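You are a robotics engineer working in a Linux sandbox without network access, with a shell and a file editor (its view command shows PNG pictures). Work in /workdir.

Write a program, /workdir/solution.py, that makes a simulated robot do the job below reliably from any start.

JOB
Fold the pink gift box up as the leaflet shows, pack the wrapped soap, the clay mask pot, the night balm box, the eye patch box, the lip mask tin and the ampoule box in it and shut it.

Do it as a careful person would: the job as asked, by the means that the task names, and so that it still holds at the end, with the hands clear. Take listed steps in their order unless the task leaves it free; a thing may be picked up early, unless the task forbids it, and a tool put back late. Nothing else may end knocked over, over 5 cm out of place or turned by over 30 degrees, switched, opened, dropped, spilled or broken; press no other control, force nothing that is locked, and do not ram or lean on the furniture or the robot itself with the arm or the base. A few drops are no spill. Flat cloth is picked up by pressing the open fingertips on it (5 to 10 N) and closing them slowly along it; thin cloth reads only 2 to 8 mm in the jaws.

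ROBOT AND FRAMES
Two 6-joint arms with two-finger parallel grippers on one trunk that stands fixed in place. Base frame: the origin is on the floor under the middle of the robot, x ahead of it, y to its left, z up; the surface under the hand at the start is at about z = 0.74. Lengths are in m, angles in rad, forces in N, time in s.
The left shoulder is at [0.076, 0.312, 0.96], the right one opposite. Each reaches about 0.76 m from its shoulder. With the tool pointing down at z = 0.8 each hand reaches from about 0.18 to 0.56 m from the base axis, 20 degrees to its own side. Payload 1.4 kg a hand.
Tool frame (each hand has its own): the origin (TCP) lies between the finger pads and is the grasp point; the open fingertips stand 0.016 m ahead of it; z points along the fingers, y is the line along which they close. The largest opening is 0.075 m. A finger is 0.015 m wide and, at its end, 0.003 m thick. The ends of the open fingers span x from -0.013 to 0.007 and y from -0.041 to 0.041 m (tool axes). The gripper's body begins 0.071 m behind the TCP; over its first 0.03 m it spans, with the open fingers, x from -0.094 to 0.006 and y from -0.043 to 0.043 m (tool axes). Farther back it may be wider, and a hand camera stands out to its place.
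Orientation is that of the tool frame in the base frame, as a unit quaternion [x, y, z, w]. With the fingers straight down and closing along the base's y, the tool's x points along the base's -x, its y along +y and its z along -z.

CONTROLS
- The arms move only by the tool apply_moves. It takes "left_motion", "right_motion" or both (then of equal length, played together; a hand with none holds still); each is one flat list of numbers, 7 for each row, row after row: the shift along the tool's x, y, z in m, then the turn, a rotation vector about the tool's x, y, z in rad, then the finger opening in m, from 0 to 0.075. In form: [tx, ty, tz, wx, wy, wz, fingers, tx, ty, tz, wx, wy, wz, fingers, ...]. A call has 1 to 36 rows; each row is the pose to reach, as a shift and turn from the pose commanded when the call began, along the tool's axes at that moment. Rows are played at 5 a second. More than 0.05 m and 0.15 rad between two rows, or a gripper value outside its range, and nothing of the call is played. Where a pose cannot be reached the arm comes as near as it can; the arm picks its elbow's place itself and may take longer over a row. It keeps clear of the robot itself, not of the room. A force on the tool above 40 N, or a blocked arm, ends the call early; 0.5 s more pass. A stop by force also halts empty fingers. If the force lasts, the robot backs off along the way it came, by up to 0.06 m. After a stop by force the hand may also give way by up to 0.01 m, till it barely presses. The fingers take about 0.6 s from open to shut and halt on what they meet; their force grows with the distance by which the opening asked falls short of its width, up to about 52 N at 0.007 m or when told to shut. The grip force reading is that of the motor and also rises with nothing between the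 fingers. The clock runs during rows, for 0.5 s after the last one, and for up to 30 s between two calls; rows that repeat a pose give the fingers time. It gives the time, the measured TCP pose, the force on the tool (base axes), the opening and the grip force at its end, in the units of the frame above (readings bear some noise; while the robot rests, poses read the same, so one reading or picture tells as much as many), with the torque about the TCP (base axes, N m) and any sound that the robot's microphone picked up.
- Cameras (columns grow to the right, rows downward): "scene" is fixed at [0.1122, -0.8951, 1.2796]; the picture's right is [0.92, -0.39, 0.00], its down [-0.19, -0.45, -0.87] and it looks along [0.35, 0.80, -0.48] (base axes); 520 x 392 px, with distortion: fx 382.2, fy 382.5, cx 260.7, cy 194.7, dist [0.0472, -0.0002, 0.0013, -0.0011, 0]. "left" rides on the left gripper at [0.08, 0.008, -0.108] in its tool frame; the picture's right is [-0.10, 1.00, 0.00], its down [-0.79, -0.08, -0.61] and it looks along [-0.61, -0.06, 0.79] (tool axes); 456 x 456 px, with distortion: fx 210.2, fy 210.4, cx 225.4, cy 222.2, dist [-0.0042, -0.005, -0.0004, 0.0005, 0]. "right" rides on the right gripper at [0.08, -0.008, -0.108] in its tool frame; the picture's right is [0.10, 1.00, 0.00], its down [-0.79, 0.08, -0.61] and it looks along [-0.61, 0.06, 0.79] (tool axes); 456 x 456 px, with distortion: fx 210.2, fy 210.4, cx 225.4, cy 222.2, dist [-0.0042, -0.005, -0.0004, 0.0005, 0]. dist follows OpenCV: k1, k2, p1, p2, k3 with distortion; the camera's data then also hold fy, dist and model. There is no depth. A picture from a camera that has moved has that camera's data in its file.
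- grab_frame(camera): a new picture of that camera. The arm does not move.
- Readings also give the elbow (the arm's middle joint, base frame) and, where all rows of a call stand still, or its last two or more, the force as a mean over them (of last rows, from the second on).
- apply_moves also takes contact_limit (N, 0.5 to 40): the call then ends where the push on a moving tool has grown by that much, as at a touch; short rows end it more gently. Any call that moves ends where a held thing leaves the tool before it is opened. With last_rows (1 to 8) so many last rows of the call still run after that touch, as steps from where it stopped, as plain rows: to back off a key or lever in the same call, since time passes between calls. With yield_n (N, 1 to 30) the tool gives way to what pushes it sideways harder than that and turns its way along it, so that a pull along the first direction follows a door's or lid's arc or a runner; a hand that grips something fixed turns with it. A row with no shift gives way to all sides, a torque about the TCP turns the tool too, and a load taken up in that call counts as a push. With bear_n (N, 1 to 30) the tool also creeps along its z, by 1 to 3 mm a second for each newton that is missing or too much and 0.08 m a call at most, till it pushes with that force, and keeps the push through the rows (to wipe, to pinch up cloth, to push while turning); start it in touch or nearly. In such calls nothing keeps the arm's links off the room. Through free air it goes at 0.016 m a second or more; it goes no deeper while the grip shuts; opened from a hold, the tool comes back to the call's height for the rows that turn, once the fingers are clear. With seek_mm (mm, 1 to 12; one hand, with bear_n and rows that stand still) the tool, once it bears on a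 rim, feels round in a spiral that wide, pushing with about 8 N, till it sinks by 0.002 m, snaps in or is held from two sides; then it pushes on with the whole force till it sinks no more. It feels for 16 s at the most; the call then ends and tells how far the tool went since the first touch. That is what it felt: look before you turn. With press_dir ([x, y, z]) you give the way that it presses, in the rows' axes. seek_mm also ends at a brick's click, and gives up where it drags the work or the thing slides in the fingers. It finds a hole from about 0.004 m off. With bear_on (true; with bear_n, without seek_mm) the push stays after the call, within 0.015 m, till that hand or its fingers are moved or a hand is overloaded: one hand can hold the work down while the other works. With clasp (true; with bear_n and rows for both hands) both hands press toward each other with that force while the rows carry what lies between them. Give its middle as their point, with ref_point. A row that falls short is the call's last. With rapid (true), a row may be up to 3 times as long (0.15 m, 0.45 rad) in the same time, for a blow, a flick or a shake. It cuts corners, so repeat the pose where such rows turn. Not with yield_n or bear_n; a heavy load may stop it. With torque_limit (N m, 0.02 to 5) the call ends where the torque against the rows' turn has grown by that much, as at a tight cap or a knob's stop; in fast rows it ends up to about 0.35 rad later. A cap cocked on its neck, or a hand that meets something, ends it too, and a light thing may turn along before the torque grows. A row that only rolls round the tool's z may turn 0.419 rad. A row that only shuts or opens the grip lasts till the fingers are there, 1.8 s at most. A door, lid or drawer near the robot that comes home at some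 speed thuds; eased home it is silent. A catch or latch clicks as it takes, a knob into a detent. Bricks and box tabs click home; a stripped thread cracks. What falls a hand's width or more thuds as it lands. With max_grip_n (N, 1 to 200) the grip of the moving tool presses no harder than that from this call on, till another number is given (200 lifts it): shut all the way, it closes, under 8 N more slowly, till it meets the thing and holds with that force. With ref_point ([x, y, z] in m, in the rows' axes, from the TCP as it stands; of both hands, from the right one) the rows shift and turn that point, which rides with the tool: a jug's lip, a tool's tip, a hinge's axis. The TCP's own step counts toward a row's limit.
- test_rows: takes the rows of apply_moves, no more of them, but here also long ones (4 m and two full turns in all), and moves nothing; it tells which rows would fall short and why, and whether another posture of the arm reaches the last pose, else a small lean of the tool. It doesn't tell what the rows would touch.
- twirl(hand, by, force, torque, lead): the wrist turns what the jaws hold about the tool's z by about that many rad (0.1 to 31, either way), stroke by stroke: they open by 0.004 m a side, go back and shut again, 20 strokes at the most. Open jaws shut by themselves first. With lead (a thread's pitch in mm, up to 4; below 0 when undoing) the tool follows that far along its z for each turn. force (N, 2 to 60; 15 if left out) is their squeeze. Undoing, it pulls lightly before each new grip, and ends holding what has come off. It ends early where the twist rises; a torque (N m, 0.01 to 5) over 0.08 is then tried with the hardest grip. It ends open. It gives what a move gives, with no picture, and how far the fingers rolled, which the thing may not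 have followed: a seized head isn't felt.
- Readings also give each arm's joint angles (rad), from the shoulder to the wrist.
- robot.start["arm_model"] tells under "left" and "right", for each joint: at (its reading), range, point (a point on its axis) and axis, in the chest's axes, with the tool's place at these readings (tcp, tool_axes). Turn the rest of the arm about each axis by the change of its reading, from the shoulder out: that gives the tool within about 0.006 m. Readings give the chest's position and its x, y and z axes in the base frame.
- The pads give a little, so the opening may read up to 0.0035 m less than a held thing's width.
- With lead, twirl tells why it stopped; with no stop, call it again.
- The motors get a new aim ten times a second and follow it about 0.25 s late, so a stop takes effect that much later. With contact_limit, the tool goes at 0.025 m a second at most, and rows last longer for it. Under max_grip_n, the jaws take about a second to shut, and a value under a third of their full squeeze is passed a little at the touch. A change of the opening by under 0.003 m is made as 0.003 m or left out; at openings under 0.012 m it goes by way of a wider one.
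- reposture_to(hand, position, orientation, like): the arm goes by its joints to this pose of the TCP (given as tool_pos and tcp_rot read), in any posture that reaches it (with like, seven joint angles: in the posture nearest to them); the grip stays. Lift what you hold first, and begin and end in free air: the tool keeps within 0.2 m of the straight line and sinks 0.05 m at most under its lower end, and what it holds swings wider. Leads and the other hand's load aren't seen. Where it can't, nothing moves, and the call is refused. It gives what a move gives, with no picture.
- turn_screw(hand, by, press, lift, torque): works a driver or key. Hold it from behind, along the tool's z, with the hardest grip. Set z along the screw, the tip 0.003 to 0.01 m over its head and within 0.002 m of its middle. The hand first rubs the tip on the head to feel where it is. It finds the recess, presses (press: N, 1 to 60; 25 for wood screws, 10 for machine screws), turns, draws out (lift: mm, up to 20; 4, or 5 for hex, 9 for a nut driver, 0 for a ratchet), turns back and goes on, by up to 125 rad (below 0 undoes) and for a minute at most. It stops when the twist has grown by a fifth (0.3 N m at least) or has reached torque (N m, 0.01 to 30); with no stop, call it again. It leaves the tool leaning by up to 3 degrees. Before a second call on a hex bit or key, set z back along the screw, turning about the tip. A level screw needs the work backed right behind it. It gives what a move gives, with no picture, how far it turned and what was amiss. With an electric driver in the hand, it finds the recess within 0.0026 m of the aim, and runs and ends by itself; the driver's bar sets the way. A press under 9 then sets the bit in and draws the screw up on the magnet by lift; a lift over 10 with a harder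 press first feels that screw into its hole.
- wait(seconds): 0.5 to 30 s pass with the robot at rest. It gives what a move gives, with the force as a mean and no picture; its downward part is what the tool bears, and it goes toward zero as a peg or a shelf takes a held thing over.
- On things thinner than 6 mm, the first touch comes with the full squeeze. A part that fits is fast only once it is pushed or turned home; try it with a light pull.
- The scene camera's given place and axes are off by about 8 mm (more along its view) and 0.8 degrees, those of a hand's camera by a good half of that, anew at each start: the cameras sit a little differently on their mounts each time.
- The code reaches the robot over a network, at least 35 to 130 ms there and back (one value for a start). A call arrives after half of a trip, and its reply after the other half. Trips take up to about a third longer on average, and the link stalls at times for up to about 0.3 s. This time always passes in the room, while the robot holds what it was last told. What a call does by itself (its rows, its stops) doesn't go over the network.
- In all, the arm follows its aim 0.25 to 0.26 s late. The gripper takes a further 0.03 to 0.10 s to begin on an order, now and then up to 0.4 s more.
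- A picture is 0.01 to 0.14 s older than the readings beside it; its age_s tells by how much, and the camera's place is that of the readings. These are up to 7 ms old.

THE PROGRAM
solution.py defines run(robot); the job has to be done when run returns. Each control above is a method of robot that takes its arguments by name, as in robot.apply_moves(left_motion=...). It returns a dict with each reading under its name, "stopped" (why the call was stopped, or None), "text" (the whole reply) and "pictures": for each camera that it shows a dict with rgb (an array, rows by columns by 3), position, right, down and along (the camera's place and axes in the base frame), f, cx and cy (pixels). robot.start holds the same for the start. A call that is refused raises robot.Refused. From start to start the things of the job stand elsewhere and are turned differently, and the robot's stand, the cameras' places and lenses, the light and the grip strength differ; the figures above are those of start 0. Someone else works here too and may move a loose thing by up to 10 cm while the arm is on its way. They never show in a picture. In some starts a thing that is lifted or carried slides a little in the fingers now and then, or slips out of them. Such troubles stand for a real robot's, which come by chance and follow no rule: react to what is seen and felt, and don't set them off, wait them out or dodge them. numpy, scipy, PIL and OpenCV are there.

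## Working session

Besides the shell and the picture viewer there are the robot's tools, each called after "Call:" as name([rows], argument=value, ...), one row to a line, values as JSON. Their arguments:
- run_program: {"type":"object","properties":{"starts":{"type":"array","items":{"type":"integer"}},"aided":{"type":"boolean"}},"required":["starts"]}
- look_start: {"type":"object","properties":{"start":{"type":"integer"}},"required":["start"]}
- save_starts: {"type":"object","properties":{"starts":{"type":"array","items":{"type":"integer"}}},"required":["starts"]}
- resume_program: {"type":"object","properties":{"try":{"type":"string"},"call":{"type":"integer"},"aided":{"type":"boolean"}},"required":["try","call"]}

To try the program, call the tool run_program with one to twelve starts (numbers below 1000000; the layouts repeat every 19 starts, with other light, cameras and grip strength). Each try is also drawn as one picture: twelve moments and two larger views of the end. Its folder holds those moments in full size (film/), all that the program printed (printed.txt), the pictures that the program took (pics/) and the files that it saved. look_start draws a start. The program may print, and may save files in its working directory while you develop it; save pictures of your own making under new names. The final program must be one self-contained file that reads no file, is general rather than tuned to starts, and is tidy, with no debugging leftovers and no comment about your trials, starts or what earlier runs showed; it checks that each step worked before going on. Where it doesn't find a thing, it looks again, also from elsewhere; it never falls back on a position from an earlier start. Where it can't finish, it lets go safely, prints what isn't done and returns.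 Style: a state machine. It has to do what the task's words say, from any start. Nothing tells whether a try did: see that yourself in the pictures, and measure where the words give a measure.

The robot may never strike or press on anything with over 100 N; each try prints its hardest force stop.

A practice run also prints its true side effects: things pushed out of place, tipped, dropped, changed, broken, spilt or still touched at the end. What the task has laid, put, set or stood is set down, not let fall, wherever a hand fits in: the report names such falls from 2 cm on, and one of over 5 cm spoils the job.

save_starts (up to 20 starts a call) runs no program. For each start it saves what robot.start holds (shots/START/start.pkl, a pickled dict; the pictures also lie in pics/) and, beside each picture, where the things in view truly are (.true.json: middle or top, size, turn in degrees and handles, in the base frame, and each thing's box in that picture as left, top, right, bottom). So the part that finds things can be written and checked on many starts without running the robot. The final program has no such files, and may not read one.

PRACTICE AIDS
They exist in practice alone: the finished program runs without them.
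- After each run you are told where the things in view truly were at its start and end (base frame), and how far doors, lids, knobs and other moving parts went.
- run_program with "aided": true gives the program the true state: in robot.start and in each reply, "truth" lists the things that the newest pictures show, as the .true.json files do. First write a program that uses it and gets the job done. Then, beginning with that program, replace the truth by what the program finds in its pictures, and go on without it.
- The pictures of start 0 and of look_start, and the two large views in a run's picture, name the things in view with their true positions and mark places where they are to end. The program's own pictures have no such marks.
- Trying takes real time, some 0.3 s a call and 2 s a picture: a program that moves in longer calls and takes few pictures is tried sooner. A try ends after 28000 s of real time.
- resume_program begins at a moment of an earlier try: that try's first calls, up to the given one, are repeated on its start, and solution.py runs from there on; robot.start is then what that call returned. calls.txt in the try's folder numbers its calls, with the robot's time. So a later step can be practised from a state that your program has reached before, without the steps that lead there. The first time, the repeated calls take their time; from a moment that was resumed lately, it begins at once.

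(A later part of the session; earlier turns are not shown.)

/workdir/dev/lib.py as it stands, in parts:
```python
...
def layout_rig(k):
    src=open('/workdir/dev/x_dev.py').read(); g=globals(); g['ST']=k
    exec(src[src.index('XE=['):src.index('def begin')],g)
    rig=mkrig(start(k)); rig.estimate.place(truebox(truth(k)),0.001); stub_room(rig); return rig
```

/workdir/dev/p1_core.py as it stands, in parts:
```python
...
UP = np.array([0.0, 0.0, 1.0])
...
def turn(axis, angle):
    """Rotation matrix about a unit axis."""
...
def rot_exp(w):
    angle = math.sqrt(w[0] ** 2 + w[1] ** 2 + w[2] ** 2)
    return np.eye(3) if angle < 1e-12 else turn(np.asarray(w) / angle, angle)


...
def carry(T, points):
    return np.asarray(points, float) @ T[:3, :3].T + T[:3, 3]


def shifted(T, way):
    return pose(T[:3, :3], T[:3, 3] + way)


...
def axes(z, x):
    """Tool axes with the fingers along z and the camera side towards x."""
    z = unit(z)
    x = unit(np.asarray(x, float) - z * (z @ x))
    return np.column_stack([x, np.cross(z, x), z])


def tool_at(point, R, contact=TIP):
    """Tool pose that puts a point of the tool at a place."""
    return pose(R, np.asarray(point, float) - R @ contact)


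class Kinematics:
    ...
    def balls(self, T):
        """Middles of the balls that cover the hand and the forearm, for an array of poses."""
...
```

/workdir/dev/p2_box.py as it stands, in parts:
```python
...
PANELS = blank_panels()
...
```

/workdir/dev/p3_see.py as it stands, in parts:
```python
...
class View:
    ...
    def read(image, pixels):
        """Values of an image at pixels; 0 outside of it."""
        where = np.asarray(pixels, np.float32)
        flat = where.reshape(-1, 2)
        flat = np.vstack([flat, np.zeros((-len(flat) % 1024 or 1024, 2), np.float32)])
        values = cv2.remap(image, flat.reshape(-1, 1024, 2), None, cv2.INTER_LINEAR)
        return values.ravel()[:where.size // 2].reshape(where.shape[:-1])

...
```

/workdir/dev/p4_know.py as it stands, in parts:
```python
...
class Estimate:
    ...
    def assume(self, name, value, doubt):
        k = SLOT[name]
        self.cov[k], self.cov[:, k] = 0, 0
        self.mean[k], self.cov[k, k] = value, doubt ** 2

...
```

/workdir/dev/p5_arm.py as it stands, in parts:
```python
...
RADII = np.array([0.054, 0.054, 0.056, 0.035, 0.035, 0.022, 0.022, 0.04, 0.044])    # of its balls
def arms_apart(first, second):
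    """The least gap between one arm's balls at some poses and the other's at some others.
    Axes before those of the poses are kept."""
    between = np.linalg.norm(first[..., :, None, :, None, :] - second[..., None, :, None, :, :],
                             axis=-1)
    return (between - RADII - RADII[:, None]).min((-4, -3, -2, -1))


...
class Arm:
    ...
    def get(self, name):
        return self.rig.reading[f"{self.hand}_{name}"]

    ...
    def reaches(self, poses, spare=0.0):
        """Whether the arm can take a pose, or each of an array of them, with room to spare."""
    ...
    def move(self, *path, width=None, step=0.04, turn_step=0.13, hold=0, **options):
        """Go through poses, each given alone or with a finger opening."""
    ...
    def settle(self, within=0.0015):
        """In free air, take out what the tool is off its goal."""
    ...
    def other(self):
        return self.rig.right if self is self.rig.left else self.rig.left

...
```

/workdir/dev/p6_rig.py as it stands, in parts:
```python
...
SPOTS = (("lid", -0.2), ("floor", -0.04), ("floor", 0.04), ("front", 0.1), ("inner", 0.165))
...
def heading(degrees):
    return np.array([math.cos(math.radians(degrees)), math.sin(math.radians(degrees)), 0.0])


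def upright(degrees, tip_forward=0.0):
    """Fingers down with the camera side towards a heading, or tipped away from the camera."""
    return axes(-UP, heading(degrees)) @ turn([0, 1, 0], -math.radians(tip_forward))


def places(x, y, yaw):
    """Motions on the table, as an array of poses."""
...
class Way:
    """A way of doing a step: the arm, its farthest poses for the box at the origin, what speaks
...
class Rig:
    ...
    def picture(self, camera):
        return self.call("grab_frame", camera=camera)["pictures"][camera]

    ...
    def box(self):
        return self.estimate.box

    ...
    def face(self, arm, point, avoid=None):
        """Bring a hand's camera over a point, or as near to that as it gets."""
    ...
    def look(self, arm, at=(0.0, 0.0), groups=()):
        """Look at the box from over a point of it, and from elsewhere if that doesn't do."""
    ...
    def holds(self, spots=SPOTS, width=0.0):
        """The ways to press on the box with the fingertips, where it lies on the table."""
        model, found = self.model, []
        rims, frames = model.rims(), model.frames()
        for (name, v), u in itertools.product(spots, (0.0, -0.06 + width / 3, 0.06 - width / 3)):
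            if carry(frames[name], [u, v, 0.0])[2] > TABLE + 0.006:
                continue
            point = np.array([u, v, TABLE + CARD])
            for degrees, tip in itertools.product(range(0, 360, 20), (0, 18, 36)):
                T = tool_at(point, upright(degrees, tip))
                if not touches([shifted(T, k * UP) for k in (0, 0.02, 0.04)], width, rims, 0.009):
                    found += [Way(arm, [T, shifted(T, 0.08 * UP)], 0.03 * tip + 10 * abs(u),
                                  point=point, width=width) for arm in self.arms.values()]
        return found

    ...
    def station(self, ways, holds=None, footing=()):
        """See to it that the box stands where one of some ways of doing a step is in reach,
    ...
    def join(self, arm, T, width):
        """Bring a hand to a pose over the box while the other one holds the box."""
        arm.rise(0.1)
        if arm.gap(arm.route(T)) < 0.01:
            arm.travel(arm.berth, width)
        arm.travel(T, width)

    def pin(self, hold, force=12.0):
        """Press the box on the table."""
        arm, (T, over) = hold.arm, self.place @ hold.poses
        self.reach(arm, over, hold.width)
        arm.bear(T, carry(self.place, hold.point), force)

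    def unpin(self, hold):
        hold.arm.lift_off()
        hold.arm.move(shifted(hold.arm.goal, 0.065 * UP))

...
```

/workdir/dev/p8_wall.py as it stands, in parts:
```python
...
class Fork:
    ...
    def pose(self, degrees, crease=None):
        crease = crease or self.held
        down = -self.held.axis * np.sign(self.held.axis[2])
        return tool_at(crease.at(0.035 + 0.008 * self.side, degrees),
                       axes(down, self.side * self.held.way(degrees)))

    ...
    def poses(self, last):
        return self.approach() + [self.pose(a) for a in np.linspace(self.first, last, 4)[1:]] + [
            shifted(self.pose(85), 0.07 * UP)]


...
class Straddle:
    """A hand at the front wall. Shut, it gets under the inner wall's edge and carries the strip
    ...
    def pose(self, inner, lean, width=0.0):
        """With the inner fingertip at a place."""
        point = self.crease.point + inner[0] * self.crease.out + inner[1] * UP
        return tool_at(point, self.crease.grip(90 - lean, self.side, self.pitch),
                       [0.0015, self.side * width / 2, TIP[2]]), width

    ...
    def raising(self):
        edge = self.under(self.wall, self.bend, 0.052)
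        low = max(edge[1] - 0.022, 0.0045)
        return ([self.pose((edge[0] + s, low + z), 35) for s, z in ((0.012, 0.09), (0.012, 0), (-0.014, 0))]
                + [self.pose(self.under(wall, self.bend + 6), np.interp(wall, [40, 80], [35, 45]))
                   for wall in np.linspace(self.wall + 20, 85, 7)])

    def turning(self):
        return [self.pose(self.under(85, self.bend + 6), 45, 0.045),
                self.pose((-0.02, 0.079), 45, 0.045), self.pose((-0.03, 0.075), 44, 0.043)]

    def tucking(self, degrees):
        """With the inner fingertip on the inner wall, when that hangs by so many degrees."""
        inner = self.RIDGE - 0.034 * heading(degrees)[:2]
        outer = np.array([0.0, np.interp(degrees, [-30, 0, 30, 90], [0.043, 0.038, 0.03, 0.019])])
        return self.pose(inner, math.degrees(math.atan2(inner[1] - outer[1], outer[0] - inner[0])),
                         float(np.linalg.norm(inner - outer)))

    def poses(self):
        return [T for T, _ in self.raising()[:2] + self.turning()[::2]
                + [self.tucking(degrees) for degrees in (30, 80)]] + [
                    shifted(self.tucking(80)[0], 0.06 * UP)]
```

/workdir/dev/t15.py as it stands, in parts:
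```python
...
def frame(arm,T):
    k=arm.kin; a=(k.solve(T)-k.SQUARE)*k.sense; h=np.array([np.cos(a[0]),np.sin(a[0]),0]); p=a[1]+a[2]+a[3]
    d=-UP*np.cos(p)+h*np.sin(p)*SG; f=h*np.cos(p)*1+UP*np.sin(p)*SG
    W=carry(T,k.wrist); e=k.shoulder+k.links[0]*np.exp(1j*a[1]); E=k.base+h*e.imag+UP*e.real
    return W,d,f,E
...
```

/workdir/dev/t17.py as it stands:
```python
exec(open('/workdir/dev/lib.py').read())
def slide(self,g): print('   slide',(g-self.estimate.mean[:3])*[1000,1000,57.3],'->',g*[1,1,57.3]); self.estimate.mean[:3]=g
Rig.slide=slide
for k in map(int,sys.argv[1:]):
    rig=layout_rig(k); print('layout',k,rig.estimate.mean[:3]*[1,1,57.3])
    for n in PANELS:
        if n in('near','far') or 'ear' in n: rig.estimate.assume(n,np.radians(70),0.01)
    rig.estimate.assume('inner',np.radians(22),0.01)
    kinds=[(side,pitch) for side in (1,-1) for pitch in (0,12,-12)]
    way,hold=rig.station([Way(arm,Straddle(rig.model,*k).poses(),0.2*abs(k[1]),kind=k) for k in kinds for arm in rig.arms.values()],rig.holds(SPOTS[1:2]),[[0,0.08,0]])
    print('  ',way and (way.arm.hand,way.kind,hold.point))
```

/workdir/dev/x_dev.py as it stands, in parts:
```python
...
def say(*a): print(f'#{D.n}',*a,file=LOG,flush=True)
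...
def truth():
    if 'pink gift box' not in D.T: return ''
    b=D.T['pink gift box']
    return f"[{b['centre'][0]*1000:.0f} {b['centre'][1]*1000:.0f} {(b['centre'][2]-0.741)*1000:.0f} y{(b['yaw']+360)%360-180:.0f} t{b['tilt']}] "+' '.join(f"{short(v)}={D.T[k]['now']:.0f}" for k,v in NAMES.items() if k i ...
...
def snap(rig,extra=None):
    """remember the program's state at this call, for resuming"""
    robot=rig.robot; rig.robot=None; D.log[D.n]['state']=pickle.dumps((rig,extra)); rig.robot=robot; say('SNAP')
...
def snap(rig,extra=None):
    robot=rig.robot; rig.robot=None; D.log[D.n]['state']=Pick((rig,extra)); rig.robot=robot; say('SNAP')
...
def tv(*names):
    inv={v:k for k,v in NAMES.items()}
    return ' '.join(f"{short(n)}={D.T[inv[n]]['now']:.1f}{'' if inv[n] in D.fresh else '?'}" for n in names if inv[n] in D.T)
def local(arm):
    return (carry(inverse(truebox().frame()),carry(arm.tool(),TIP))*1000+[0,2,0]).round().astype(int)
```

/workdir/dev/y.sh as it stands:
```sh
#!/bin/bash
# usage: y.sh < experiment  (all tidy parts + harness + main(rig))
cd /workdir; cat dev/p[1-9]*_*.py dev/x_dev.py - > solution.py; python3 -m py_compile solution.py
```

```bash
cd /workdir/dev; cat p3_see.py p4_know.py
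```

```text
# ---------------------------------------------------------------- pictures

PINK = 0.13                             # card is pinker than this, the table and greys are not
PINK_STEP = 0.55                        # from the table to the card
CORNER_SPLITS = np.cumsum([len(panel.corners) for panel in PANELS.values()])[:-1]


class View:
    """A picture with its camera."""

    def __init__(self, picture, camera="scene"):
        self.camera, self.gain = camera, np.eye(6)      # how the estimated errors move the camera
        R = np.column_stack([picture["right"], picture["down"], picture["along"]])
        self.pose = pose(Rotation.from_matrix(R).as_matrix(), picture["position"])
        self.given = self.pose
        self.pivot = self.pose[:3, 3]       # the point about which the pose is in doubt
        self.focal = np.array([picture["f"], picture.get("fy", picture["f"])])
        self.centre = np.array([picture["cx"], picture["cy"]])
        self.dist = np.array(picture.get("dist", np.zeros(5)), float)
        self.rgb = np.asarray(picture["rgb"])[..., :3]
        logs = np.log(cv2.GaussianBlur(self.rgb.astype(np.float32), (0, 0), 0.7) + 4)
        self.light = logs.mean(2)
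        self.pink = logs[..., 0] + logs[..., 2] - 2 * logs[..., 1]
        self.free = np.ones(self.light.shape, np.float32)   # 0 where the robot is in the way
        self.votes = None

    def hide(self, points, margin):
        """Leave out the part of the picture that a convex body covers."""
        hull = cv2.convexHull(self.project(points).round().astype(np.int32))
        cv2.fillConvexPoly(self.free, hull, 0)
        cv2.polylines(self.free, [hull], True, 0, 2 * margin)

    def project(self, points):
        local = (np.asarray(points, float) - self.pose[:3, 3]) @ self.pose[:3, :3]
        depth = np.maximum(local[..., 2], 0.01)
        x, y = local[..., 0] / depth, local[..., 1] / depth
        k1, k2, p1, p2, _ = self.dist
        r2 = np.minimum(x * x + y * y, 2.5)
        grow = 1 + k1 * r2 + k2 * r2 * r2
        bent = np.stack([x * grow + 2 * p1 * x * y + p2 * (r2 + 2 * x * x),
                         y * grow + 2 * p2 * x * y + p1 * (r2 + 2 * y * y)], -1)
        return bent * self.focal + self.centre

    def rays(self, pixels):
        (fx, fy), (cx, cy) = self.focal, self.centre
        flat = cv2.undistortPoints(np.asarray(pixels, float).reshape(-1, 1, 2),
                                   np.array([[fx, 0, cx], [0, fy, cy], [0, 0, 1]]), self.dist)
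        return np.c_[flat[:, 0], np.ones(len(flat))] @ self.pose[:3, :3].T

    def slope(self, points, normals):
        """How far each point moves along a picture direction for a step along x, y, z."""
        local = (points - self.pose[:3, 3]) @ self.pose[:3, :3]
        across = normals * self.focal / local[:, 2:]
        along = -(across * local[:, :2]).sum(1) / local[:, 2]
        return np.c_[across, along] @ self.pose[:3, :3].T

    def cover(self, box):
        """How well the box covers what is pink, and leaves the table bare."""
        if self.votes is None:
            votes = np.interp(self.pink, [-0.15, -0.07, 0.14, 0.24], [-1, -0.3, -0.3, 1])
            self.votes = (votes * self.free)[::2, ::2].astype(np.float32)
        mask = np.zeros(self.votes.shape, np.uint8)
        corners = (self.project(box.corners()) * 4).round().astype(np.int32)
        for polygon in np.split(corners, CORNER_SPLITS):
            cv2.fillConvexPoly(mask, polygon, 1, shift=3)
        return float(self.votes[mask > 0].sum())

    def correct(self, twist):
        self.pose = twisted(self.given, twist, self.pivot)

    @staticmethod
    def read(image, pixels):
        """Values of an image at pixels; 0 outside of it."""
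        where = np.asarray(pixels, np.float32)
        flat = where.reshape(-1, 2)
        flat = np.vstack([flat, np.zeros((-len(flat) % 1024 or 1024, 2), np.float32)])
        values = cv2.remap(image, flat.reshape(-1, 1024, 2), None, cv2.INTER_LINEAR)
        return values.ravel()[:where.size // 2].reshape(where.shape[:-1])

    def across(self, image, pixels, normals, offsets):
        """Profiles of an image across edges, smoothed along them."""
        lines = pixels[:, None] + offsets[None, :, None] * normals[:, None]
        beside = normals[:, None, ::-1] * [1, -1]
        return sum(self.read(image, lines + k * beside) for k in (-1.5, 0, 1.5)) / 3


def spaced(a, b, spacing=0.006):
    count = int(np.linalg.norm(b - a) / spacing)
    return [a + (b - a) * (i + 1) / (count + 1) for i in range(count)]


def blank_marks():
    """Points round each panel, and points on the creases and slits, which show as lines while
    the card is flat there. For each: its panel, the panel across the line or -1, its place in
    the flat blank and its outward direction."""
    names, marks = list(PANELS), []
    for k, (name, panel) in enumerate(PANELS.items()):
        for a, b, n in zip(panel.corners, np.roll(panel.corners, -1, 0), panel.normals):
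            marks += [(k, -1, p, n) for p in spaced(a, b)]
            if name not in ("floor", "top", "inner") and n @ panel.out < -0.99:
                marks += [(k, names.index(panel.parent), p, n) for p in spaced(a, b)]
            elif "ear" in name and n[0] * a[0] < -0.09:
                marks += [(k, names.index(name.split()[1]), p + 0.00075 * n, n)
                          for p in spaced(a, b, 0.004)]
    return [np.array(column) for column in zip(*marks)]


MARKS = blank_marks()


class Edges:
    """The box's edges and lines as a camera should see them."""

    def __init__(self, view, box):
        frames = box.frames()
        owner, other, flat, outward = MARKS
        placed = np.array(list(frames.values()))
        T, line = placed[owner], other >= 0
        points = np.einsum("nij,nj->ni", T[:, :3, :3], flat) + T[:, :3, 3]
        outward, faces = np.einsum("nij,nj->ni", T[:, :3, :3], outward), T[:, :3, 2]
        pixels = view.project(points)
        along = view.project(points + 0.001 * np.cross(faces, outward)) - pixels
        normals = along[:, ::-1] * [1, -1] / (np.linalg.norm(along, axis=1)[:, None] + 1e-9)
        slope = view.slope(points, normals)
        sign = np.where((slope * outward).sum(1) < 0, -1, 1)[:, None]
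        normals, slope = normals * sign, slope * sign
        side = np.where(line[:, None], view.pose[:3, 3] - points, slope)
        points = points + 0.5 * CARD * faces * np.sign((side * faces).sum(1))[:, None]
        seen = ((view.read(view.free, pixels) > 0.99) & (np.linalg.norm(along, axis=1) > 0.08)
                & ((points - view.pose[:3, 3]) @ view.pose[:3, 2] > 0.03)
                & (~line | (np.abs(T - placed[other]).max((1, 2)) < 0.08)))
        owner, other, line = owner[seen], other[seen], line[seen]
        points, pixels, normals = points[seen], pixels[seen], normals[seen]
        inner, outer, beyond = (
            first_hit(frames, view.pose[:3, 3], view.rays(pixels + k * normals))
            if len(pixels) else owner for k in (-1.5, 1.5, 5.0))
        level = (outer >= 0) & (np.abs((placed[outer, :3, 2] * placed[owner, :3, 2]).sum(1)) > 0.95)
        keep = np.where(line, beyond == other,
                        (inner == owner) & ~level & ((outer < 0) == (beyond < 0)))
        self.owner, self.points, self.normals = owner[keep], points[keep], normals[keep]
        self.line, self.outline = line[keep], (~line & (outer < 0))[keep]
        self.view, self.frames, self.pixels = view, frames, view.project(self.points)

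    def strengths(self, reach):
        """How much the picture looks like each edge, at offsets up to reach pixels."""
        view = self.view
        offsets = np.arange(-reach - 4, reach + 4.1, 0.5)
        pink, light, free = (view.across(image, self.pixels, self.normals, offsets)
                             for image in (view.pink, view.light, view.free))
        count = len(offsets) - 16

        def near(values, first, last):
            return sum(values[:, 8 + k:8 + k + count] for k in range(first, last + 1)) / (
                last - first + 1)
        inside, outside = near(pink, -6, -2), near(pink, 2, 6)
        outline = (near(pink, -4, -1) - near(pink, 1, 4)) / PINK_STEP
        outline *= (inside > PINK) & (outside < PINK)
        outline *= near(light, 2, 6) > near(light, -6, -2) - 0.45
        step = [near(v, -3, -1) - near(v, 1, 3) - (near(v, -6, -4) - near(v, -3, -1)
                + near(v, 1, 3) - near(v, 4, 6)) * 2 / 3 for v in (light, pink)]
        fold = np.minimum(np.hypot(step[0] / 0.2, step[1] / 0.4), 1.2)
        line = np.tanh((near(light, -8, -5) + near(light, 5, 8) - 2 * near(light, -2, 2)) / 0.12)
        on_card = np.minimum(inside, outside) > PINK
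        strength = np.where(self.outline[:, None], outline,
                            np.where(self.line[:, None], line, fold) * on_card)
        return offsets[8:-8], strength * (near(free, -8, 8) > 0.99)

    def match(self, reach):
        """For each edge the offset at which the picture shows it, and how surely."""
        offsets, strength = self.strengths(reach)
        best = np.argmax(strength * np.exp(-0.5 * (offsets / reach) ** 2), 1)
        rows = np.arange(len(best))
        for _ in range(2):
            best = np.clip(best, 1, len(offsets) - 2)
            best += np.argmax([strength[rows, best + k] for k in (-1, 0, 1)], 0) - 1
        best = np.clip(best, 1, len(offsets) - 2)
        a, b, c = (strength[rows, best + k] for k in (-1, 0, 1))
        peak = np.clip(0.5 * (a - c) / np.minimum(a - 2 * b + c, -1e-6), -1, 1)
        sure = np.clip((b - 0.25) / 0.3, 0, 1) * np.where(self.outline, 1.0, 0.5)
        return offsets[best] + 0.5 * peak, sure

    def evidence(self):
        """How well the edges are borne out where they are expected."""
        best = np.clip(self.strengths(2)[1].max(1, initial=0), 0, 1)
        return float((best - 0.3)[~self.line].sum())

    def slopes(self, box, creases):
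        """How the edges move in the picture with the box's x, y, yaw and creases,
        and with the camera."""
        slope = self.view.slope(self.points, self.normals)
        columns = [slope[:, 0], slope[:, 1],
                   np.cross(self.points - [box.x, box.y, 0], slope)[:, 2]]
        for name in creases:
            T, panel = self.frames[name], PANELS[name]
            moves = CARRIES[name][self.owner]
            lever = np.cross(self.points - carry(T, panel.hinge), slope)
            columns.append(moves * (lever @ (T[:3, :3] @ panel.axis)))
        return np.column_stack(columns), -np.c_[slope, np.cross(self.points - self.view.pivot, slope)]


def robust_step(J, miss, sure, prior, offset, reach):
    """Least-squares step that heeds stray matches less and less."""
    step = np.zeros(len(prior))
    for scale in np.geomspace(reach, max(0.2 * reach, 0.7), 5):
        weight = sure / (1 + ((miss - J @ step) / scale) ** 2) ** 2
        normal = (J.T * weight) @ J + prior
        step = np.linalg.solve(normal, J.T @ (weight * miss) - prior @ offset)
    return step, normal, weight


def finger_outline(width):
    """The fingers' outline as the hand's camera sees it: points in the tool frame, the
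    direction of the outline there, and on which side the background is."""
    outer, inner = np.arange(0.009, -0.05, -0.004), np.arange(0.009, -0.03, -0.004)
    thick = np.interp(-outer, [-0.0098, 0.0135, 0.05], [0.002, 0.0061, 0.0211])
    pad = np.interp(-inner, [-0.0098, 0.002, 0.03], [-0.0004, -0.0002, 0.0017])
    lines, sides = [], []
    for s in (1, -1):
        lines += [np.c_[np.full(len(outer), 0.007), s * (width / 2 + thick), outer],
                  np.c_[0.93 * inner - 0.0163, s * (width / 2 + pad), inner]]
        sides += [s] * len(outer) + [-s] * len(inner)
    return np.vstack(lines), np.vstack([np.gradient(a, axis=0) for a in lines]), np.array(sides)


def fit_mount(picture, tool, width):
    """How the camera truly sits on the hand, from the fingers in its picture: a twist in the
    tool frame, and the share of their outline that was found."""
    view = View(picture)
    view.pose = view.given = inverse(tool) @ view.pose
    view.pivot = view.given[:3, 3]
    bright = np.exp(view.light / 2)
    points, along, sides = finger_outline(width)
    prior, twist = np.diag(np.repeat([0.004, 0.007], 3) ** -2.0), np.zeros(6)
    for reach in (18, 10, 6, 3, 3):
        pixels = view.project(points)
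        normals = (view.project(points + 0.1 * along) - pixels)[:, ::-1] * [1, -1]
        normals *= (np.sign(normals[:, 0]) * sides / np.linalg.norm(normals, axis=1))[:, None]
        offsets = np.arange(-reach - 2, reach + 2.1, 0.25)
        line = view.across(bright, pixels, normals, offsets)
        rise = line[:, 16:] + line[:, 12:-4] - line[:, 4:-12] - line[:, :-16]
        slope = view.slope(points, normals)
        step, _, weight = robust_step(
            -np.c_[slope, np.cross(points - view.pivot, slope)], offsets[8:-8][rise.argmax(1)],
            np.clip(rise.max(1) / 3 - 0.3, 0, 1), prior, twist, reach)
        twist += step
        view.correct(twist)
    return twist, float(weight.mean())


def hide_gripper(view, tool, width):
    """Leave a hand's own gripper out of its camera's picture."""
    for s in (1, -1):
        finger = np.array([[0.007, 0.002, 0.016], [-0.004, -0.001, 0.016], [0.007, 0.024, -0.056],
                           [-0.05, 0.0, -0.035], [0.007, 0.0, -0.056]])
        view.hide(carry(tool, (finger + [0, width / 2, 0]) * [1, s, 1]), 4)
    view.hide(carry(tool, [[0.007, y, z] for y in (-0.2, 0.2) for z in (-0.055, -0.13)]), 4)


# ---------------------------------------------------------------- what is known

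SLOT = {name: k for k, name in enumerate(["x", "y", "yaw"] + CREASES)}
OWN = len(SLOT)
ERRORS = {"left": slice(OWN, OWN + 9), "right": slice(OWN + 9, OWN + 18),
          "scene": slice(OWN + 18, OWN + 24)}
VIEW_DOUBT = np.repeat([0.0012, 0.005], 3)      # what is left of a camera's error in each picture


def choices(step=4.0, **ranges):
    """All the ways that creases may stand, from ranges in degrees."""
    found = [{}]
    for name, (low, high) in ranges.items():
        angles = np.radians(np.linspace(low, high, int((high - low) / step) + 2))
        found = [folds | {name.replace("_", " "): angle} for folds in found for angle in angles]
    return found


class Estimate:
    """The box's place and creases, each arm's errors (offsets of its joints and its base) and
    the error of the scene camera's pose, with their covariance."""

    def __init__(self):
        arm = np.diag(np.r_[np.radians([0.5, 0.4, 0.4, 3.0, 1.8, 1.8]), 0.004, 0.004, 0.004])
        arm[6, 3] = 0.25 * arm[3, 3]        # the wrist's offset is made up for at the base
        self.mean = np.zeros(OWN + 24)
        self.cov = block_diag(np.eye(3), 1e-5 * np.eye(OWN - 3), arm @ arm.T, arm @ arm.T,
                              np.diag(np.repeat([0.008, 0.014], 3) ** 2))

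    @staticmethod
    def box_of(state):
        return Box(*state[:3], dict(zip(CREASES, state[3:OWN])))

    @property
    def box(self):
        return self.box_of(self.mean)

    def angle(self, crease):
        return math.degrees(self.mean[SLOT[crease]])

    def doubt(self, name):
        return math.sqrt(self.cov[SLOT[name], SLOT[name]])

    def assume(self, name, value, doubt):
        k = SLOT[name]
        self.cov[k], self.cov[:, k] = 0, 0
        self.mean[k], self.cov[k, k] = value, doubt ** 2

    def loosen(self, doubt, *names):
        for name in names:
            self.cov[SLOT[name], SLOT[name]] += doubt ** 2

    def disturb(self, doubt):
        """The box may have moved by about that much."""
        self.loosen(doubt, "x", "y")
        self.loosen(5 * doubt, "yaw")

    def place(self, box, doubt):
        for name, value, scale in (("x", box.x, 1), ("y", box.y, 1), ("yaw", box.yaw, 5)):
            self.assume(name, value, scale * doubt)

    @staticmethod
    def arm_gain(J):
        """How an arm's errors move its tool."""
        return np.c_[J, np.eye(6)[:, :3]]

    def arm_error(self, hand, J):
        return self.arm_gain(J) @ self.mean[ERRORS[hand]]

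    def search(self, views, box, reach, groups=()):
        """Slide and turn the box, and try the creases' choices, till it covers the pink best."""
        def cover(box):
            return sum(view.cover(box) for view in views)
        for step in np.geomspace(max(reach / 2, 0.004), 0.002, 4):
            for group in groups if step > 0.003 else ():
                box = max((box.folded(folds) for folds in group), key=cover)
            best = cover(box)
            for _ in range(8):
                moves = [box.moved(box.x + dx, box.y + dy, box.yaw + 6 * da) for dx, dy, da
                         in step * np.vstack([np.eye(3), -np.eye(3)])]
                moves += [box.turned(side * 6 * step, [0, v, 0])
                          for side in (1, -1) for v in (0.12, -0.15)]
                scores = [cover(moved) for moved in moves]
                if max(scores) <= best:
                    break
                box, best = moves[int(np.argmax(scores))], max(scores)
        return box

    def refine(self, views, state, reaches, without=()):
        """Fit everything to the edges in the pictures, from a first guess. It gives the state
        with each view's own error, its information, and each view's matches."""
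        size = len(self.mean)
        prior = block_diag(np.linalg.inv(self.cov), *[np.diag(VIEW_DOUBT ** -2.0)] * len(views))
        centre = np.r_[self.mean, np.zeros(6 * len(views))]
        state = np.r_[state, centre[len(state):]]
        left_out = sum((CARRIES[name] for name in without), np.zeros(len(PANELS), int)) > 0
        gains = [np.zeros((6, len(state))) for _ in views]
        for k, (view, gain) in enumerate(zip(views, gains)):
            gain[:, ERRORS[view.camera]] = view.gain
            gain[:, size + 6 * k:size + 6 * k + 6] = np.eye(6)
        for reach in reaches:
            box, rows, misses, weights, edges = self.box_of(state), [], [], [], []
            for view, gain in zip(views, gains):
                view.correct(gain @ state)
                seen = Edges(view, box)
                miss, sure = seen.match(reach)
                own, camera = seen.slopes(box, CREASES)
                row = camera @ gain
                row[:, :OWN] = own
                rows.append(row)
                misses.append(miss)
                weights.append(0.5 * sure * ~left_out[seen.owner] * (~seen.line | (reach < 9)))
                edges.append(seen)
            step, information, weight = robust_step(
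                np.vstack(rows), np.concatenate(misses), np.concatenate(weights),
                prior, state - centre, reach)
            state = state + step
        for view, gain in zip(views, gains):
            view.correct(gain @ state)
        found = 2 * weight[np.concatenate([seen.outline for seen in edges])]
        return state, information, found

    def update(self, views, groups=()):
        """Take in new pictures; each group lists the ways that some creases may stand now.
        It tells whether the pictures bear the box out, and only then keeps what they show."""
        for view in views:
            view.correct(view.gain @ self.mean[ERRORS[view.camera]])
        box = self.search(views, self.box, 2 * self.doubt("x"), groups)
        loose = [name for group in groups for name in group[0]]
        for name in loose:
            self.assume(name, box.folds[name], 0.15)
        state = np.r_[box.x, box.y, box.yaw, self.mean[3:]]
        unsure = any(np.diag(self.cov)[ERRORS[view.camera]][3] > 4e-4 for view in views)
        state = self.refine(views, state, (24, 17, 12, 8, 5) if unsure else (10, 7, 5), loose)[0]
        for group in groups:
            box = self.box_of(state)
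            boxes = sorted((box.folded(folds) for folds in group),
                           key=lambda box: -sum(view.cover(box) for view in views))[:40]
            box = max(boxes, key=lambda box: sum(
                Edges(view, box).evidence() + view.cover(box) / 12 for view in views))
            for name in group[0]:
                state[SLOT[name]] = self.mean[SLOT[name]] = box.folds[name]
        state, information, found = self.refine(views, state, (5, 4, 3, 3))
        self.agreement = found.sum() / (len(found) + 10)
        if self.agreement < 0.4:
            return False
        size = len(self.mean)
        self.mean, self.cov = state[:size], np.linalg.inv(information)[:size, :size]
        return True

    def find(self, view):
        """Look for the box anywhere on the table, in the scene picture."""
        view.correct(self.mean[ERRORS["scene"]])
        x, y = np.meshgrid(np.arange(0.1, 0.85, 0.005), np.arange(-0.8, 0.5, 0.005))
        pink = view.read(view.pink, view.project(np.stack([x, y, np.full(x.shape, TABLE)], -1)))
        count, labels, stats, _ = cv2.connectedComponentsWithStats(
            cv2.erode((pink > 0.2).astype(np.uint8), np.ones((3, 3))))
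        if count < 2:
            return False
        blob = labels == 1 + np.argmax(stats[1:, cv2.CC_STAT_AREA])
        middle = self.box.moved(0, 0, 0).corners().mean(0)
        boxes = []
        for yaw in np.radians(np.arange(-180, 180, 15)):
            off = turn(UP, yaw) @ middle
            boxes.append(self.box.moved(x[blob].mean() - off[0], y[blob].mean() - off[1], yaw))
        boxes = sorted(boxes, key=view.cover)[-8:]
        self.place(max((self.search([view], box, 0.05) for box in boxes), key=view.cover), 0.02)
        return True
```

```bash
cd /workdir; tail -60 solution.py | sed -n '/^RESUME/,$p'; ls runs | tail -8; ls runs/037*; cat dev/fl.sh dev/looks.sh
```

```text
RESUME=('036_start0',420,357)
def main(rig,extra):
    kinds=[(side,pitch) for side in (1,-1) for pitch in (0,12,-12)]
    way,hold=rig.station([Way(arm,Straddle(rig.model,*k).poses(),0.2*abs(k[1]),kind=k) for k in kinds for arm in rig.arms.values()],rig.holds(SPOTS[1:2]),[[0,0.08,0]])
    arm=way.arm; S=Straddle(rig.box,*way.kind); say('WAY',arm.hand,way.kind,hold.point); snap(rig,1)
    def show(): say('S',local(arm),f"w {arm.get('gripper_width')*1000:.0f} g {arm.get('grip_force'):.0f}",np.round(arm.get('force')),tv('front','top','inner','near','far','near front ear','far front ear'))
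    R=S.raising(); rig.pin(hold,14); rig.join(arm,R[0][0],0)
    arm.move(shifted(R[1][0],0.008*UP),step=0.02,hold=1); arm.settle(0.002); show()
    for r in R[1:]+S.turning(): arm.move(r,step=0.012); show()
    for d in (-25,-10,0,10,20,35,50,65,75,85,90):
        arm.move(S.tucking(d),step=0.008,max_grip_n=30); show()
    arm.move(width=0,hold=3); show()
    arm.move(width=0.03,hold=2,max_grip_n=200); show()
    arm.move(shifted(arm.goal,0.06*UP)); show(); rig.unpin(hold)
    rig.face(rig.right,carry(rig.box.frame(),[0,0.05,0])); rig.picture('right'); snap(rig,1)
031_start5
032_start0
032_start5
033_start0
034_start0
035_start0
036_start0
037_start0
calls.txt
film
film.png
log.pkl
log.txt
pics
printed.txt
solution.py
#!/bin/bash
# fl.sh RUNDIR from to [keep-regex of truth fields]: compact trace
awk -F'[# ]' -v a=${2:-0} -v b=${3:-9999} '$2>=a&&$2<=b' /workdir/runs/$1/log.txt | grep -v "  travel\|  rise\|  settle" | sed 's/<[a-z_]* / /; s/  */ /g; s/\[ /[/g' | python3 -c "
import sys,re
last={}; lb=None
for l in sys.stdin:
    l=l.rstrip(); m=re.search(r' (\[[-\d ]+y-?\d+ t\d+\])(.*)',l)
    if m:
        d=dict(x.split('=') for x in m.group(2).split()); o=' '.join(k+'='+v for k,v in d.items() if last.get(k)!=v); last.update(d)
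        l=l[:m.start()]+(' '+m.group(1) if m.group(1)!=lb else '')+' '+o; lb=m.group(1)
    print(l.replace('tip ','')[:${4:-170}])
"
#!/bin/bash
# only looks and marks of the last run
cd /workdir; n=${1:-$(ls runs | tail -1 | cut -c1-3)}
for d in runs/${n}_*; do echo == $d; grep -v " tip \[" $d/log.txt | cut -c1-${2:-150}; done
```

View /workdir/start0/pics/000_scene.png

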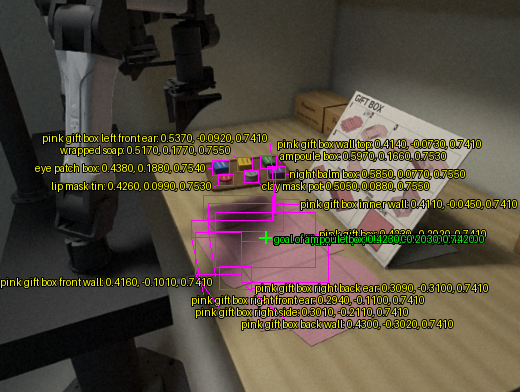

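```bash
cd /workdir/dev; cat > t18.py <<'E'
exec(open('/workdir/dev/lib.py').read())
rig=layout_rig(0)
for n in PANELS:
    if n in('near','far') or 'ear' in n: rig.estimate.assume(n,np.radians(70),0.01)
rig.estimate.assume('inner',np.radians(22),0.01)
X,Y,A=np.meshgrid(np.arange(0.25,0.56,0.02),np.arange(-0.4,0.0,0.03),np.radians(np.arange(-60,61,10)),indexing='ij')
T=places(X.ravel(),Y.ravel(),A.ravel())
holds=rig.holds(SPOTS[1:2]); print(len(holds))
for arm in rig.arms.values():
  for k in [(s,p) for s in (1,-1) for p in (0,12,-12,24,-24)]:
    S=Straddle(rig.model,*k); P_=S.poses()
    r=np.array([arm.reaches(T@p,0.008) for p in P_]); a=r.all(0)
    o=''
    if a.any():
        i=np.flatnonzero(a); o=f"x {X.ravel()[i].min():.2f}-{X.ravel()[i].max():.2f} y {Y.ravel()[i].min():.2f} {Y.ravel()[i].max():.2f} yaw {np.degrees(A.ravel()[i].min()):.0f} {np.degrees(A.ravel()[i].max()):.0f}"
        g=[]
        H=np.array([h.poses for h in holds if h.arm is not arm])
        for j in i[::max(1,len(i)//60)]:
            ok=arm.other.reaches(T[j]@H,0.008).all(1)
            if ok.any(): g.append(arms_apart(arm.kin.balls(T[j]@np.array(P_)),arm.other.kin.balls(T[j]@H[ok])).max())
        o+=f" gaps {np.round(np.percentile(g,[10,50,100]),3) if g else None}"
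    print(arm.hand,k,r.sum(1),a.sum(),o)
E
python3 t18.py
```

```text
120
left (1, 0) [458 449 695 721 413 256 263] 2 x 0.41-0.47 y -0.10 -0.01 yaw 30 60 gaps [-0.043 -0.038 -0.031]
left (1, 12) [481 410 725 734 408 256 285] 17 x 0.31-0.51 y -0.19 -0.01 yaw 10 50 gaps [-0.042 -0.032 -0.003]
left (1, -12) [454 444 680 700 407 256 239] 1 x 0.47-0.47 y -0.04 -0.04 yaw 60 60 gaps [-0.017 -0.017 -0.017]
left (1, 24) [481 383 695 705 383 239 258] 26 x 0.35-0.53 y -0.19 -0.01 yaw 10 50 gaps [-0.039 -0.027  0.007]
left (1, -24) [417 409 622 647 388 246 222] 1 x 0.45-0.45 y -0.07 -0.07 yaw 60 60 gaps [0.012 0.012 0.012]
left (-1, 0) [1293 1062 1148 1122  713  467  512] 164 x 0.25-0.47 y -0.16 -0.01 yaw -40 40 gaps [-0.039 -0.031 -0.006]
left (-1, 12) [1186  965 1279  978  737  394  359] 83 x 0.25-0.49 y -0.10 -0.01 yaw -30 60 gaps [-0.04  -0.012  0.004]
left (-1, -12) [1398 1154 1241 1214  831  574  678] 259 x 0.25-0.49 y -0.19 -0.01 yaw -60 40 gaps [-0.039 -0.032 -0.017]
left (-1, 24) [1054  873 1124 1061  593  342  267] 40 x 0.25-0.49 y -0.10 -0.01 yaw -20 60 gaps [-0.037  0.007  0.009]
left (-1, -24) [1480 1246 1348 1303  959  745  890] 417 x 0.25-0.55 y -0.25 -0.01 yaw -60 40 gaps [-0.03  -0.018  0.007]
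right (1, 0) [  0  26  13  40 356 429 431] 0 
right (1, 12) [ 24  76  71 109 460 552 570] 0 
right (1, -12) [  0   0   0   0 246 300 296] 0 
right (1, 24) [ 71 131 140 190 544 631 661] 0 
right (1, -24) [  0   0   0   0 155 190 185] 0 
right (-1, 0) [ 550  479  677  854 1900 2266 2491] 326 x 0.27-0.55 y -0.40 -0.04 yaw -20 60 gaps [-0.084 -0.084 -0.084]
right (-1, 12) [ 391  364  706  648 1913 2044 2055] 159 x 0.27-0.53 y -0.40 -0.16 yaw -10 60 gaps None
right (-1, -12) [ 702  567  805  984 1982 2308 2760] 435 x 0.29-0.55 y -0.40 -0.01 yaw -30 60 gaps [-0.084 -0.084 -0.084]
right (-1, 24) [ 249  248  489  593 1439 1722 1490] 55 x 0.25-0.49 y -0.40 -0.25 yaw 0 60 gaps None
right (-1, -24) [ 802  638  912 1075 1971 2224 2740] 505 x 0.29-0.55 y -0.40 -0.01 yaw -40 60 gaps [-0.076 -0.076 -0.076]
```

```bash
cd /workdir/dev; cat > t18.py <<'E'
exec(open('/workdir/dev/lib.py').read())
rig=layout_rig(0)
for n in PANELS:
    if n in('near','far') or 'ear' in n: rig.estimate.assume(n,np.radians(70),0.01)
rig.estimate.assume('inner',np.radians(22),0.01)
arm=rig.left
for spot in (-0.04,-0.065):
  holds=[h for h in rig.holds([('floor',spot)]) if h.arm is not arm]; H=np.array([h.poses for h in holds])
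  for k,pl in (((-1,-12),(0.35,-0.15,0.0)),((-1,-12),(0.40,-0.12,0.3)),((-1,-24),(0.35,-0.2,-0.3))):
    T=places(*pl); P_=np.array(Straddle(rig.model,*k).poses()); ok=arm.other.reaches(T@H,0.008).all(1)
    A=arm.kin.balls(T@P_); B=arm.other.kin.balls(T@H[ok]); g=arms_apart(A,B); j=np.argmax(g)
    print(spot,k,pl,arm.reaches(T@P_),ok.sum(),'best',g[j].round(3),(T@H[ok])[j,0,:3,2],(T@H[ok])[j,0,:3,0])
    d=np.linalg.norm(A[:,None,:,None]-B[j][None,:,None,:],axis=-1)-RADII-RADII[:,None]
    for i in range(len(P_)): print('   ',i,d[i].min().round(3),np.unravel_index(d[i].argmin(),d[i].shape))
E
python3 t18.py | sed 's/np.int64//g'
```

```text
-0.04 (-1, -12) (0.35, -0.15, 0.0) [ True  True  True  True  True  True  True] 35 best -0.035 [ 0.237  0.199 -0.951] [-0.729 -0.611 -0.309]
    0 0.157 ((0), (6), (4))
    1 0.172 ((0), (6), (5))
    2 0.07 ((0), (6), (7))
    3 0.044 ((0), (6), (7))
    4 -0.001 ((0), (4), (4))
    5 -0.035 ((0), (4), (4))
    6 -0.026 ((1), (4), (4))
-0.04 (-1, -12) (0.4, -0.12, 0.3) [ True  True  True  True  True  True  True] 39 best -0.035 [ 0.  0. -1.] [-0.922  0.388  0.   ]
    0 0.141 ((0), (6), (8))
    1 0.151 ((0), (6), (8))
    2 0.061 ((0), (6), (8))
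    3 0.039 ((1), (6), (5))
    4 -0.011 ((0), (8), (8))
    5 -0.035 ((0), (8), (8))
    6 -0.033 ((0), (4), (2))
-0.04 (-1, -24) (0.35, -0.2, -0.3) [ True  True  True  True  True  True  True] 35 best -0.028 [ 0.  0. -1.] [-0.542  0.84   0.   ]
    0 0.137 ((0), (6), (8))
    1 0.148 ((0), (6), (8))
    2 0.056 ((0), (8), (8))
    3 0.027 ((0), (8), (8))
    4 -0.015 ((0), (8), (8))
    5 -0.028 ((0), (8), (8))
    6 -0.026 ((0), (4), (2))
-0.065 (-1, -12) (0.35, -0.15, 0.0) [ True  True  True  True  True  True  True] 23 best 0.007 [ 0.102  0.579 -0.809] [-0.14  -0.797 -0.588]
    0 0.218 ((1), (6), (5))
    1 0.217 ((0), (6), (5))
    2 0.12 ((1), (6), (5))
    3 0.091 ((1), (6), (5))
    4 0.065 ((1), (4), (7))
    5 0.007 ((1), (4), (7))
    6 0.024 ((1), (4), (7))
-0.065 (-1, -12) (0.4, -0.12, 0.3) [ True  True  True  True  True  True  True] 21 best -0.004 [-0.074  0.583 -0.809] [ 0.101 -0.803 -0.588]
    0 0.218 ((1), (6), (5))
    1 0.217 ((0), (6), (5))
    2 0.12 ((1), (6), (5))
    3 0.091 ((1), (6), (5))
    4 0.052 ((1), (4), (7))
    5 -0.004 ((1), (4), (7))
    6 0.011 ((1), (4), (7))
-0.065 (-1, -24) (0.35, -0.2, -0.3) [ True  True  True  True  True  True  True] 23 best 0.011 [ 0.269  0.523 -0.809] [-0.37  -0.72  -0.588]
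    0 0.217 ((1), (6), (5))
    1 0.216 ((0), (6), (5))
    2 0.119 ((1), (6), (5))
    3 0.09 ((1), (6), (5))
    4 0.072 ((1), (6), (5))
    5 0.011 ((1), (4), (7))
    6 0.035 ((1), (4), (7))
```

```bash
cd /workdir/dev; python3 - <<'E'
import re
s=open('p6_rig.py').read()
s=s.replace('''def upright(degrees, tip_forward=0.0):
    """Fingers down with the camera side towards a heading, or tipped away from the camera."""
    return axes(-UP, heading(degrees)) @ turn([0, 1, 0], -math.radians(tip_forward))''','''def upright(degrees, tip_forward=0.0, tip_aside=0.0):
    """Fingers down with the camera side towards a heading, or tipped away from the camera,
    or to its side."""
    return axes(-UP, heading(degrees)) @ rot_exp(np.radians([tip_aside, -tip_forward, 0.0]))''')
s=s.replace('''            for degrees, tip in itertools.product(range(0, 360, 20), (0, 18, 36)):
                T = tool_at(point, upright(degrees, tip))
''','''            for degrees, tip in itertools.product(range(0, 360, 20), TIPS):
                if width and tip[1]:
                    continue
                T = tool_at(point, upright(degrees, *tip))
''')
s=s.replace('''[T, shifted(T, 0.08 * UP)], 0.03 * tip + 10 * abs(u),
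                                  point=point, width=width) for arm in self.arms.values()]''','''[T, shifted(T, 0.08 * UP)], 0.03 * math.hypot(*tip) + 10 * abs(u),
                                  point=point, width=width) for arm in self.arms.values()]''')
s=s.replace('GAZE =','TIPS = ((0, 0), (18, 0), (36, 0), (-25, 0), (0, 36), (0, -36), (28, 28), (28, -28))\nGAZE =',1)
open('p6_rig.py','w').write(s)
s=open('p8_wall.py').read()
s=s.replace("[0.043, 0.038, 0.03, 0.019]","[0.043, 0.038, 0.03, 0.018]").replace('''        return self.pose(inner, math.degrees(math.atan2(inner[1] - outer[1], outer[0] - inner[0])),
''','''        return self.pose(inner, max(math.degrees(math.atan2(inner[1] - outer[1], outer[0] - inner[0])), 0),
''')
open('p8_wall.py','w').write(s)
E
sed -i 's/rig.holds(SPOTS\[1:2\])/rig.holds([("floor",-0.055)])/; s/for pitch in (0,12,-12)/for pitch in (0,12,-12,24,-24)/' t17.py; time python3 t17.py 0 5 8 13 15
```

```text
layout 0 [ 0.423 -0.202  4.   ]
   slide [-0.    30.    -8.001] -> [ 0.423 -0.172 -4.   ]
   ('left', (-1, -24), array([ 0.   , -0.055,  0.741]))
layout 5 [ 0.446 -0.199 -4.   ]
   slide [-15.  30.   0.] -> [ 0.431 -0.169 -4.   ]
   ('left', (-1, -24), array([ 0.   , -0.055,  0.741]))
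layout 8 [  0.49   -0.119 -23.002]
   ('left', (-1, -24), array([ 0.   , -0.055,  0.741]))
layout 13 [  0.437  -0.239 -14.001]
   slide [-60.  30.   0.] -> [  0.377  -0.209 -14.001]
   ('left', (-1, -24), array([ 0.   , -0.055,  0.741]))
layout 15 [ 0.496 -0.226 -4.   ]
   slide [-60.  60.   0.] -> [ 0.436 -0.166 -4.   ]
   ('left', (-1, -24), array([ 0.   , -0.055,  0.741]))
real	0m0.969s
user	0m1.068s
sys	0m0.072s
```

```bash
cd /workdir; dev/y.sh <<'E'
RESUME=('036_start0',420,357)
def main(rig,extra):
    kinds=[(side,pitch) for side in (1,-1) for pitch in (0,12,-12,24,-24)]
    way,hold=rig.station([Way(arm,Straddle(rig.model,*k).poses(),0.2*abs(k[1]),kind=k) for k in kinds for arm in rig.arms.values()],rig.holds([('floor',-0.055)]),[[0,0.08,0]])
    rig.look(way.arm,(0,0.1))
    arm=way.arm; S=Straddle(rig.box,*way.kind); say('WAY',arm.hand,way.kind,hold.point); snap(rig,(way,hold))
    def show(): say('S',local(arm),f"w {arm.get('gripper_width')*1000:.0f} g {arm.get('grip_force'):.0f}",np.round(arm.get('force')),tv('front','top','inner','near','far','near front ear','far front ear'),truth().split(']')[0])
    R=S.raising(); rig.pin(hold,16); rig.join(arm,R[0][0],0)
    arm.move(shifted(R[1][0],0.008*UP),step=0.02,hold=1); arm.settle(0.002); show()
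    for r in R[1:]+S.turning(): arm.move(r,step=0.012); show()
    for d in (-25,-10,0,10,20,35,50,65,75,85,90):
        arm.move(S.tucking(d),step=0.008,max_grip_n=30); show()
    arm.move(width=0,hold=3); show()
    arm.move(width=0.03,hold=2,max_grip_n=200); show()
    arm.move(shifted(arm.goal,0.06*UP)); show(); rig.unpin(hold)
    rig.face(rig.right,carry(rig.box.frame(),[0,0.05,0])); rig.picture('right'); snap(rig,1)
E
```

```text
(no output)
```

Call:
resume_program(try="036_start0", call=420, aided=true)

```text
start 0: the program ran to its end; ended at 726 s after 55 calls; force stops 0; side effects: gift box inner is still touched; picture: runs/038_start0/film.png
truly, at the start (base frame, m): pink gift box middle [0.423, -0.202, 0.741], turned -176.0 degrees; wrapped soap middle [0.517, 0.177, 0.755], turned -103.0 degrees; pink gift box inside top [0.423, -0.203, 0.742], turned -176.0 degrees; clay mask pot middle [0.505, 0.088, 0.755], turned -86.0 degrees; night balm box middle [0.585, 0.077, 0.755], turned -104.0 degrees; eye patch box middle [0.438, 0.188, 0.754], turned -94.0 degrees; lip mask tin middle [0.426, 0.099, 0.753], turned -107.0 degrees; ampoule box middle [0.597, 0.166, 0.753], turned -95.0 degrees; pink gift box right front ear middle [0.294, -0.11, 0.741], turned to -0.0 degrees (shut 90.0, open 0.0); pink gift box inner wall middle [0.411, -0.045, 0.741], turned to -0.0 degrees (shut 90.0, open 0.0); pink gift box wall top middle [0.414, -0.073, 0.741], turned to -0.0 degrees (shut 90.0, open 0.0); pink gift box front wall middle [0.416, -0.101, 0.741], turned to -0.0 degrees (shut 90.0, open 0.0); pink gift box right side middle [0.301, -0.211, 0.741], turned to 0.0 degrees (shut 90.0, open 0.0); pink gift box right back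 ear middle [0.309, -0.31, 0.741], turned to 0.0 degrees (shut 90.0, open 0.0); pink gift box left front ear middle [0.537, -0.092, 0.741], turned to -0.0 degrees (shut 90.0, open 0.0); pink gift box back wall middle [0.43, -0.302, 0.741], turned to -0.0 degrees (shut 90.0, open 0.0)
truly, at the end (base frame, m): pink gift box middle [0.387, -0.209, 0.741], turned -178.0 degrees; wrapped soap middle [0.517, 0.177, 0.755], turned -103.0 degrees; pink gift box inside top [0.387, -0.21, 0.742], turned -178.0 degrees; clay mask pot middle [0.505, 0.088, 0.755], turned -86.0 degrees; night balm box middle [0.585, 0.077, 0.755], turned -104.0 degrees; eye patch box middle [0.438, 0.188, 0.754], turned -94.0 degrees; lip mask tin middle [0.426, 0.099, 0.753], turned -107.0 degrees; ampoule box middle [0.597, 0.166, 0.753], turned -95.0 degrees; pink gift box inner wall middle [0.385, -0.149, 0.821], turned to 23.0 degrees (shut 90.0, open 0.0); pink gift box wall top middle [0.384, -0.138, 0.795], turned to -0.0 degrees (shut 90.0, open 0.0); pink gift box front wall middle [0.384, -0.136, 0.767], turned to 93.6 degrees (shut 90.0, open 0.0); pink gift box right front ear middle [0.297, -0.145, 0.779], turned to 100.1 degrees (shut 90.0, open 0.0); pink gift box left front ear middle [0.468, -0.139, 0.778], turned to 99.7 degrees (shut 90.0, open 0.0); pink gift box right side middle [0.276, -0.213, 0.762], turned to 54.5 degrees (shut 90.0, open 0.0); pink gift box right back ear middle [0.301, -0.29, 0.778], turned to 78.7 degrees (shut 90.0, open 0.0); pink gift box left back ear middle [0.475, -0.283, 0.777], turned to 79.8 degrees (shut 90.0, open 0.0)
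truly, parts that move: pink gift box right front ear turns from 90 (shut) to 0 (open) degrees: -0 at the start, -0.1 to 160.6 on the way, 100.1 at the end; pink gift box inner wall turns from 90 (shut) to 0 (open) degrees: -0 at the start, -0.2 to 49.2 on the way, 23 at the end; pink gift box wall top turns from 90 (shut) to 0 (open) degrees: -0 at the start, -0.3 to 11.9 on the way, -0 at the end; pink gift box front wall turns from 90 (shut) to 0 (open) degrees: -0 at the start, -1.8 to 147.4 on the way, 93.6 at the end; pink gift box right side turns from 90 (shut) to 0 (open) degrees: 0 at the start, 0 to 75.1 on the way, 54.5 at the end; pink gift box right back ear turns from 90 (shut) to 0 (open) degrees: 0 at the start, 0 to 146.2 on the way, 78.7 at the end; pink gift box left front ear turns from 90 (shut) to 0 (open) degrees: -0 at the start, -1.4 to 158.5 on the way, 99.7 at the end; pink gift box back wall turns from 90 (shut) to 0 (open) degrees: -0 at the start, -0.8 to 0.2 on the way, 0.1 at the end
```

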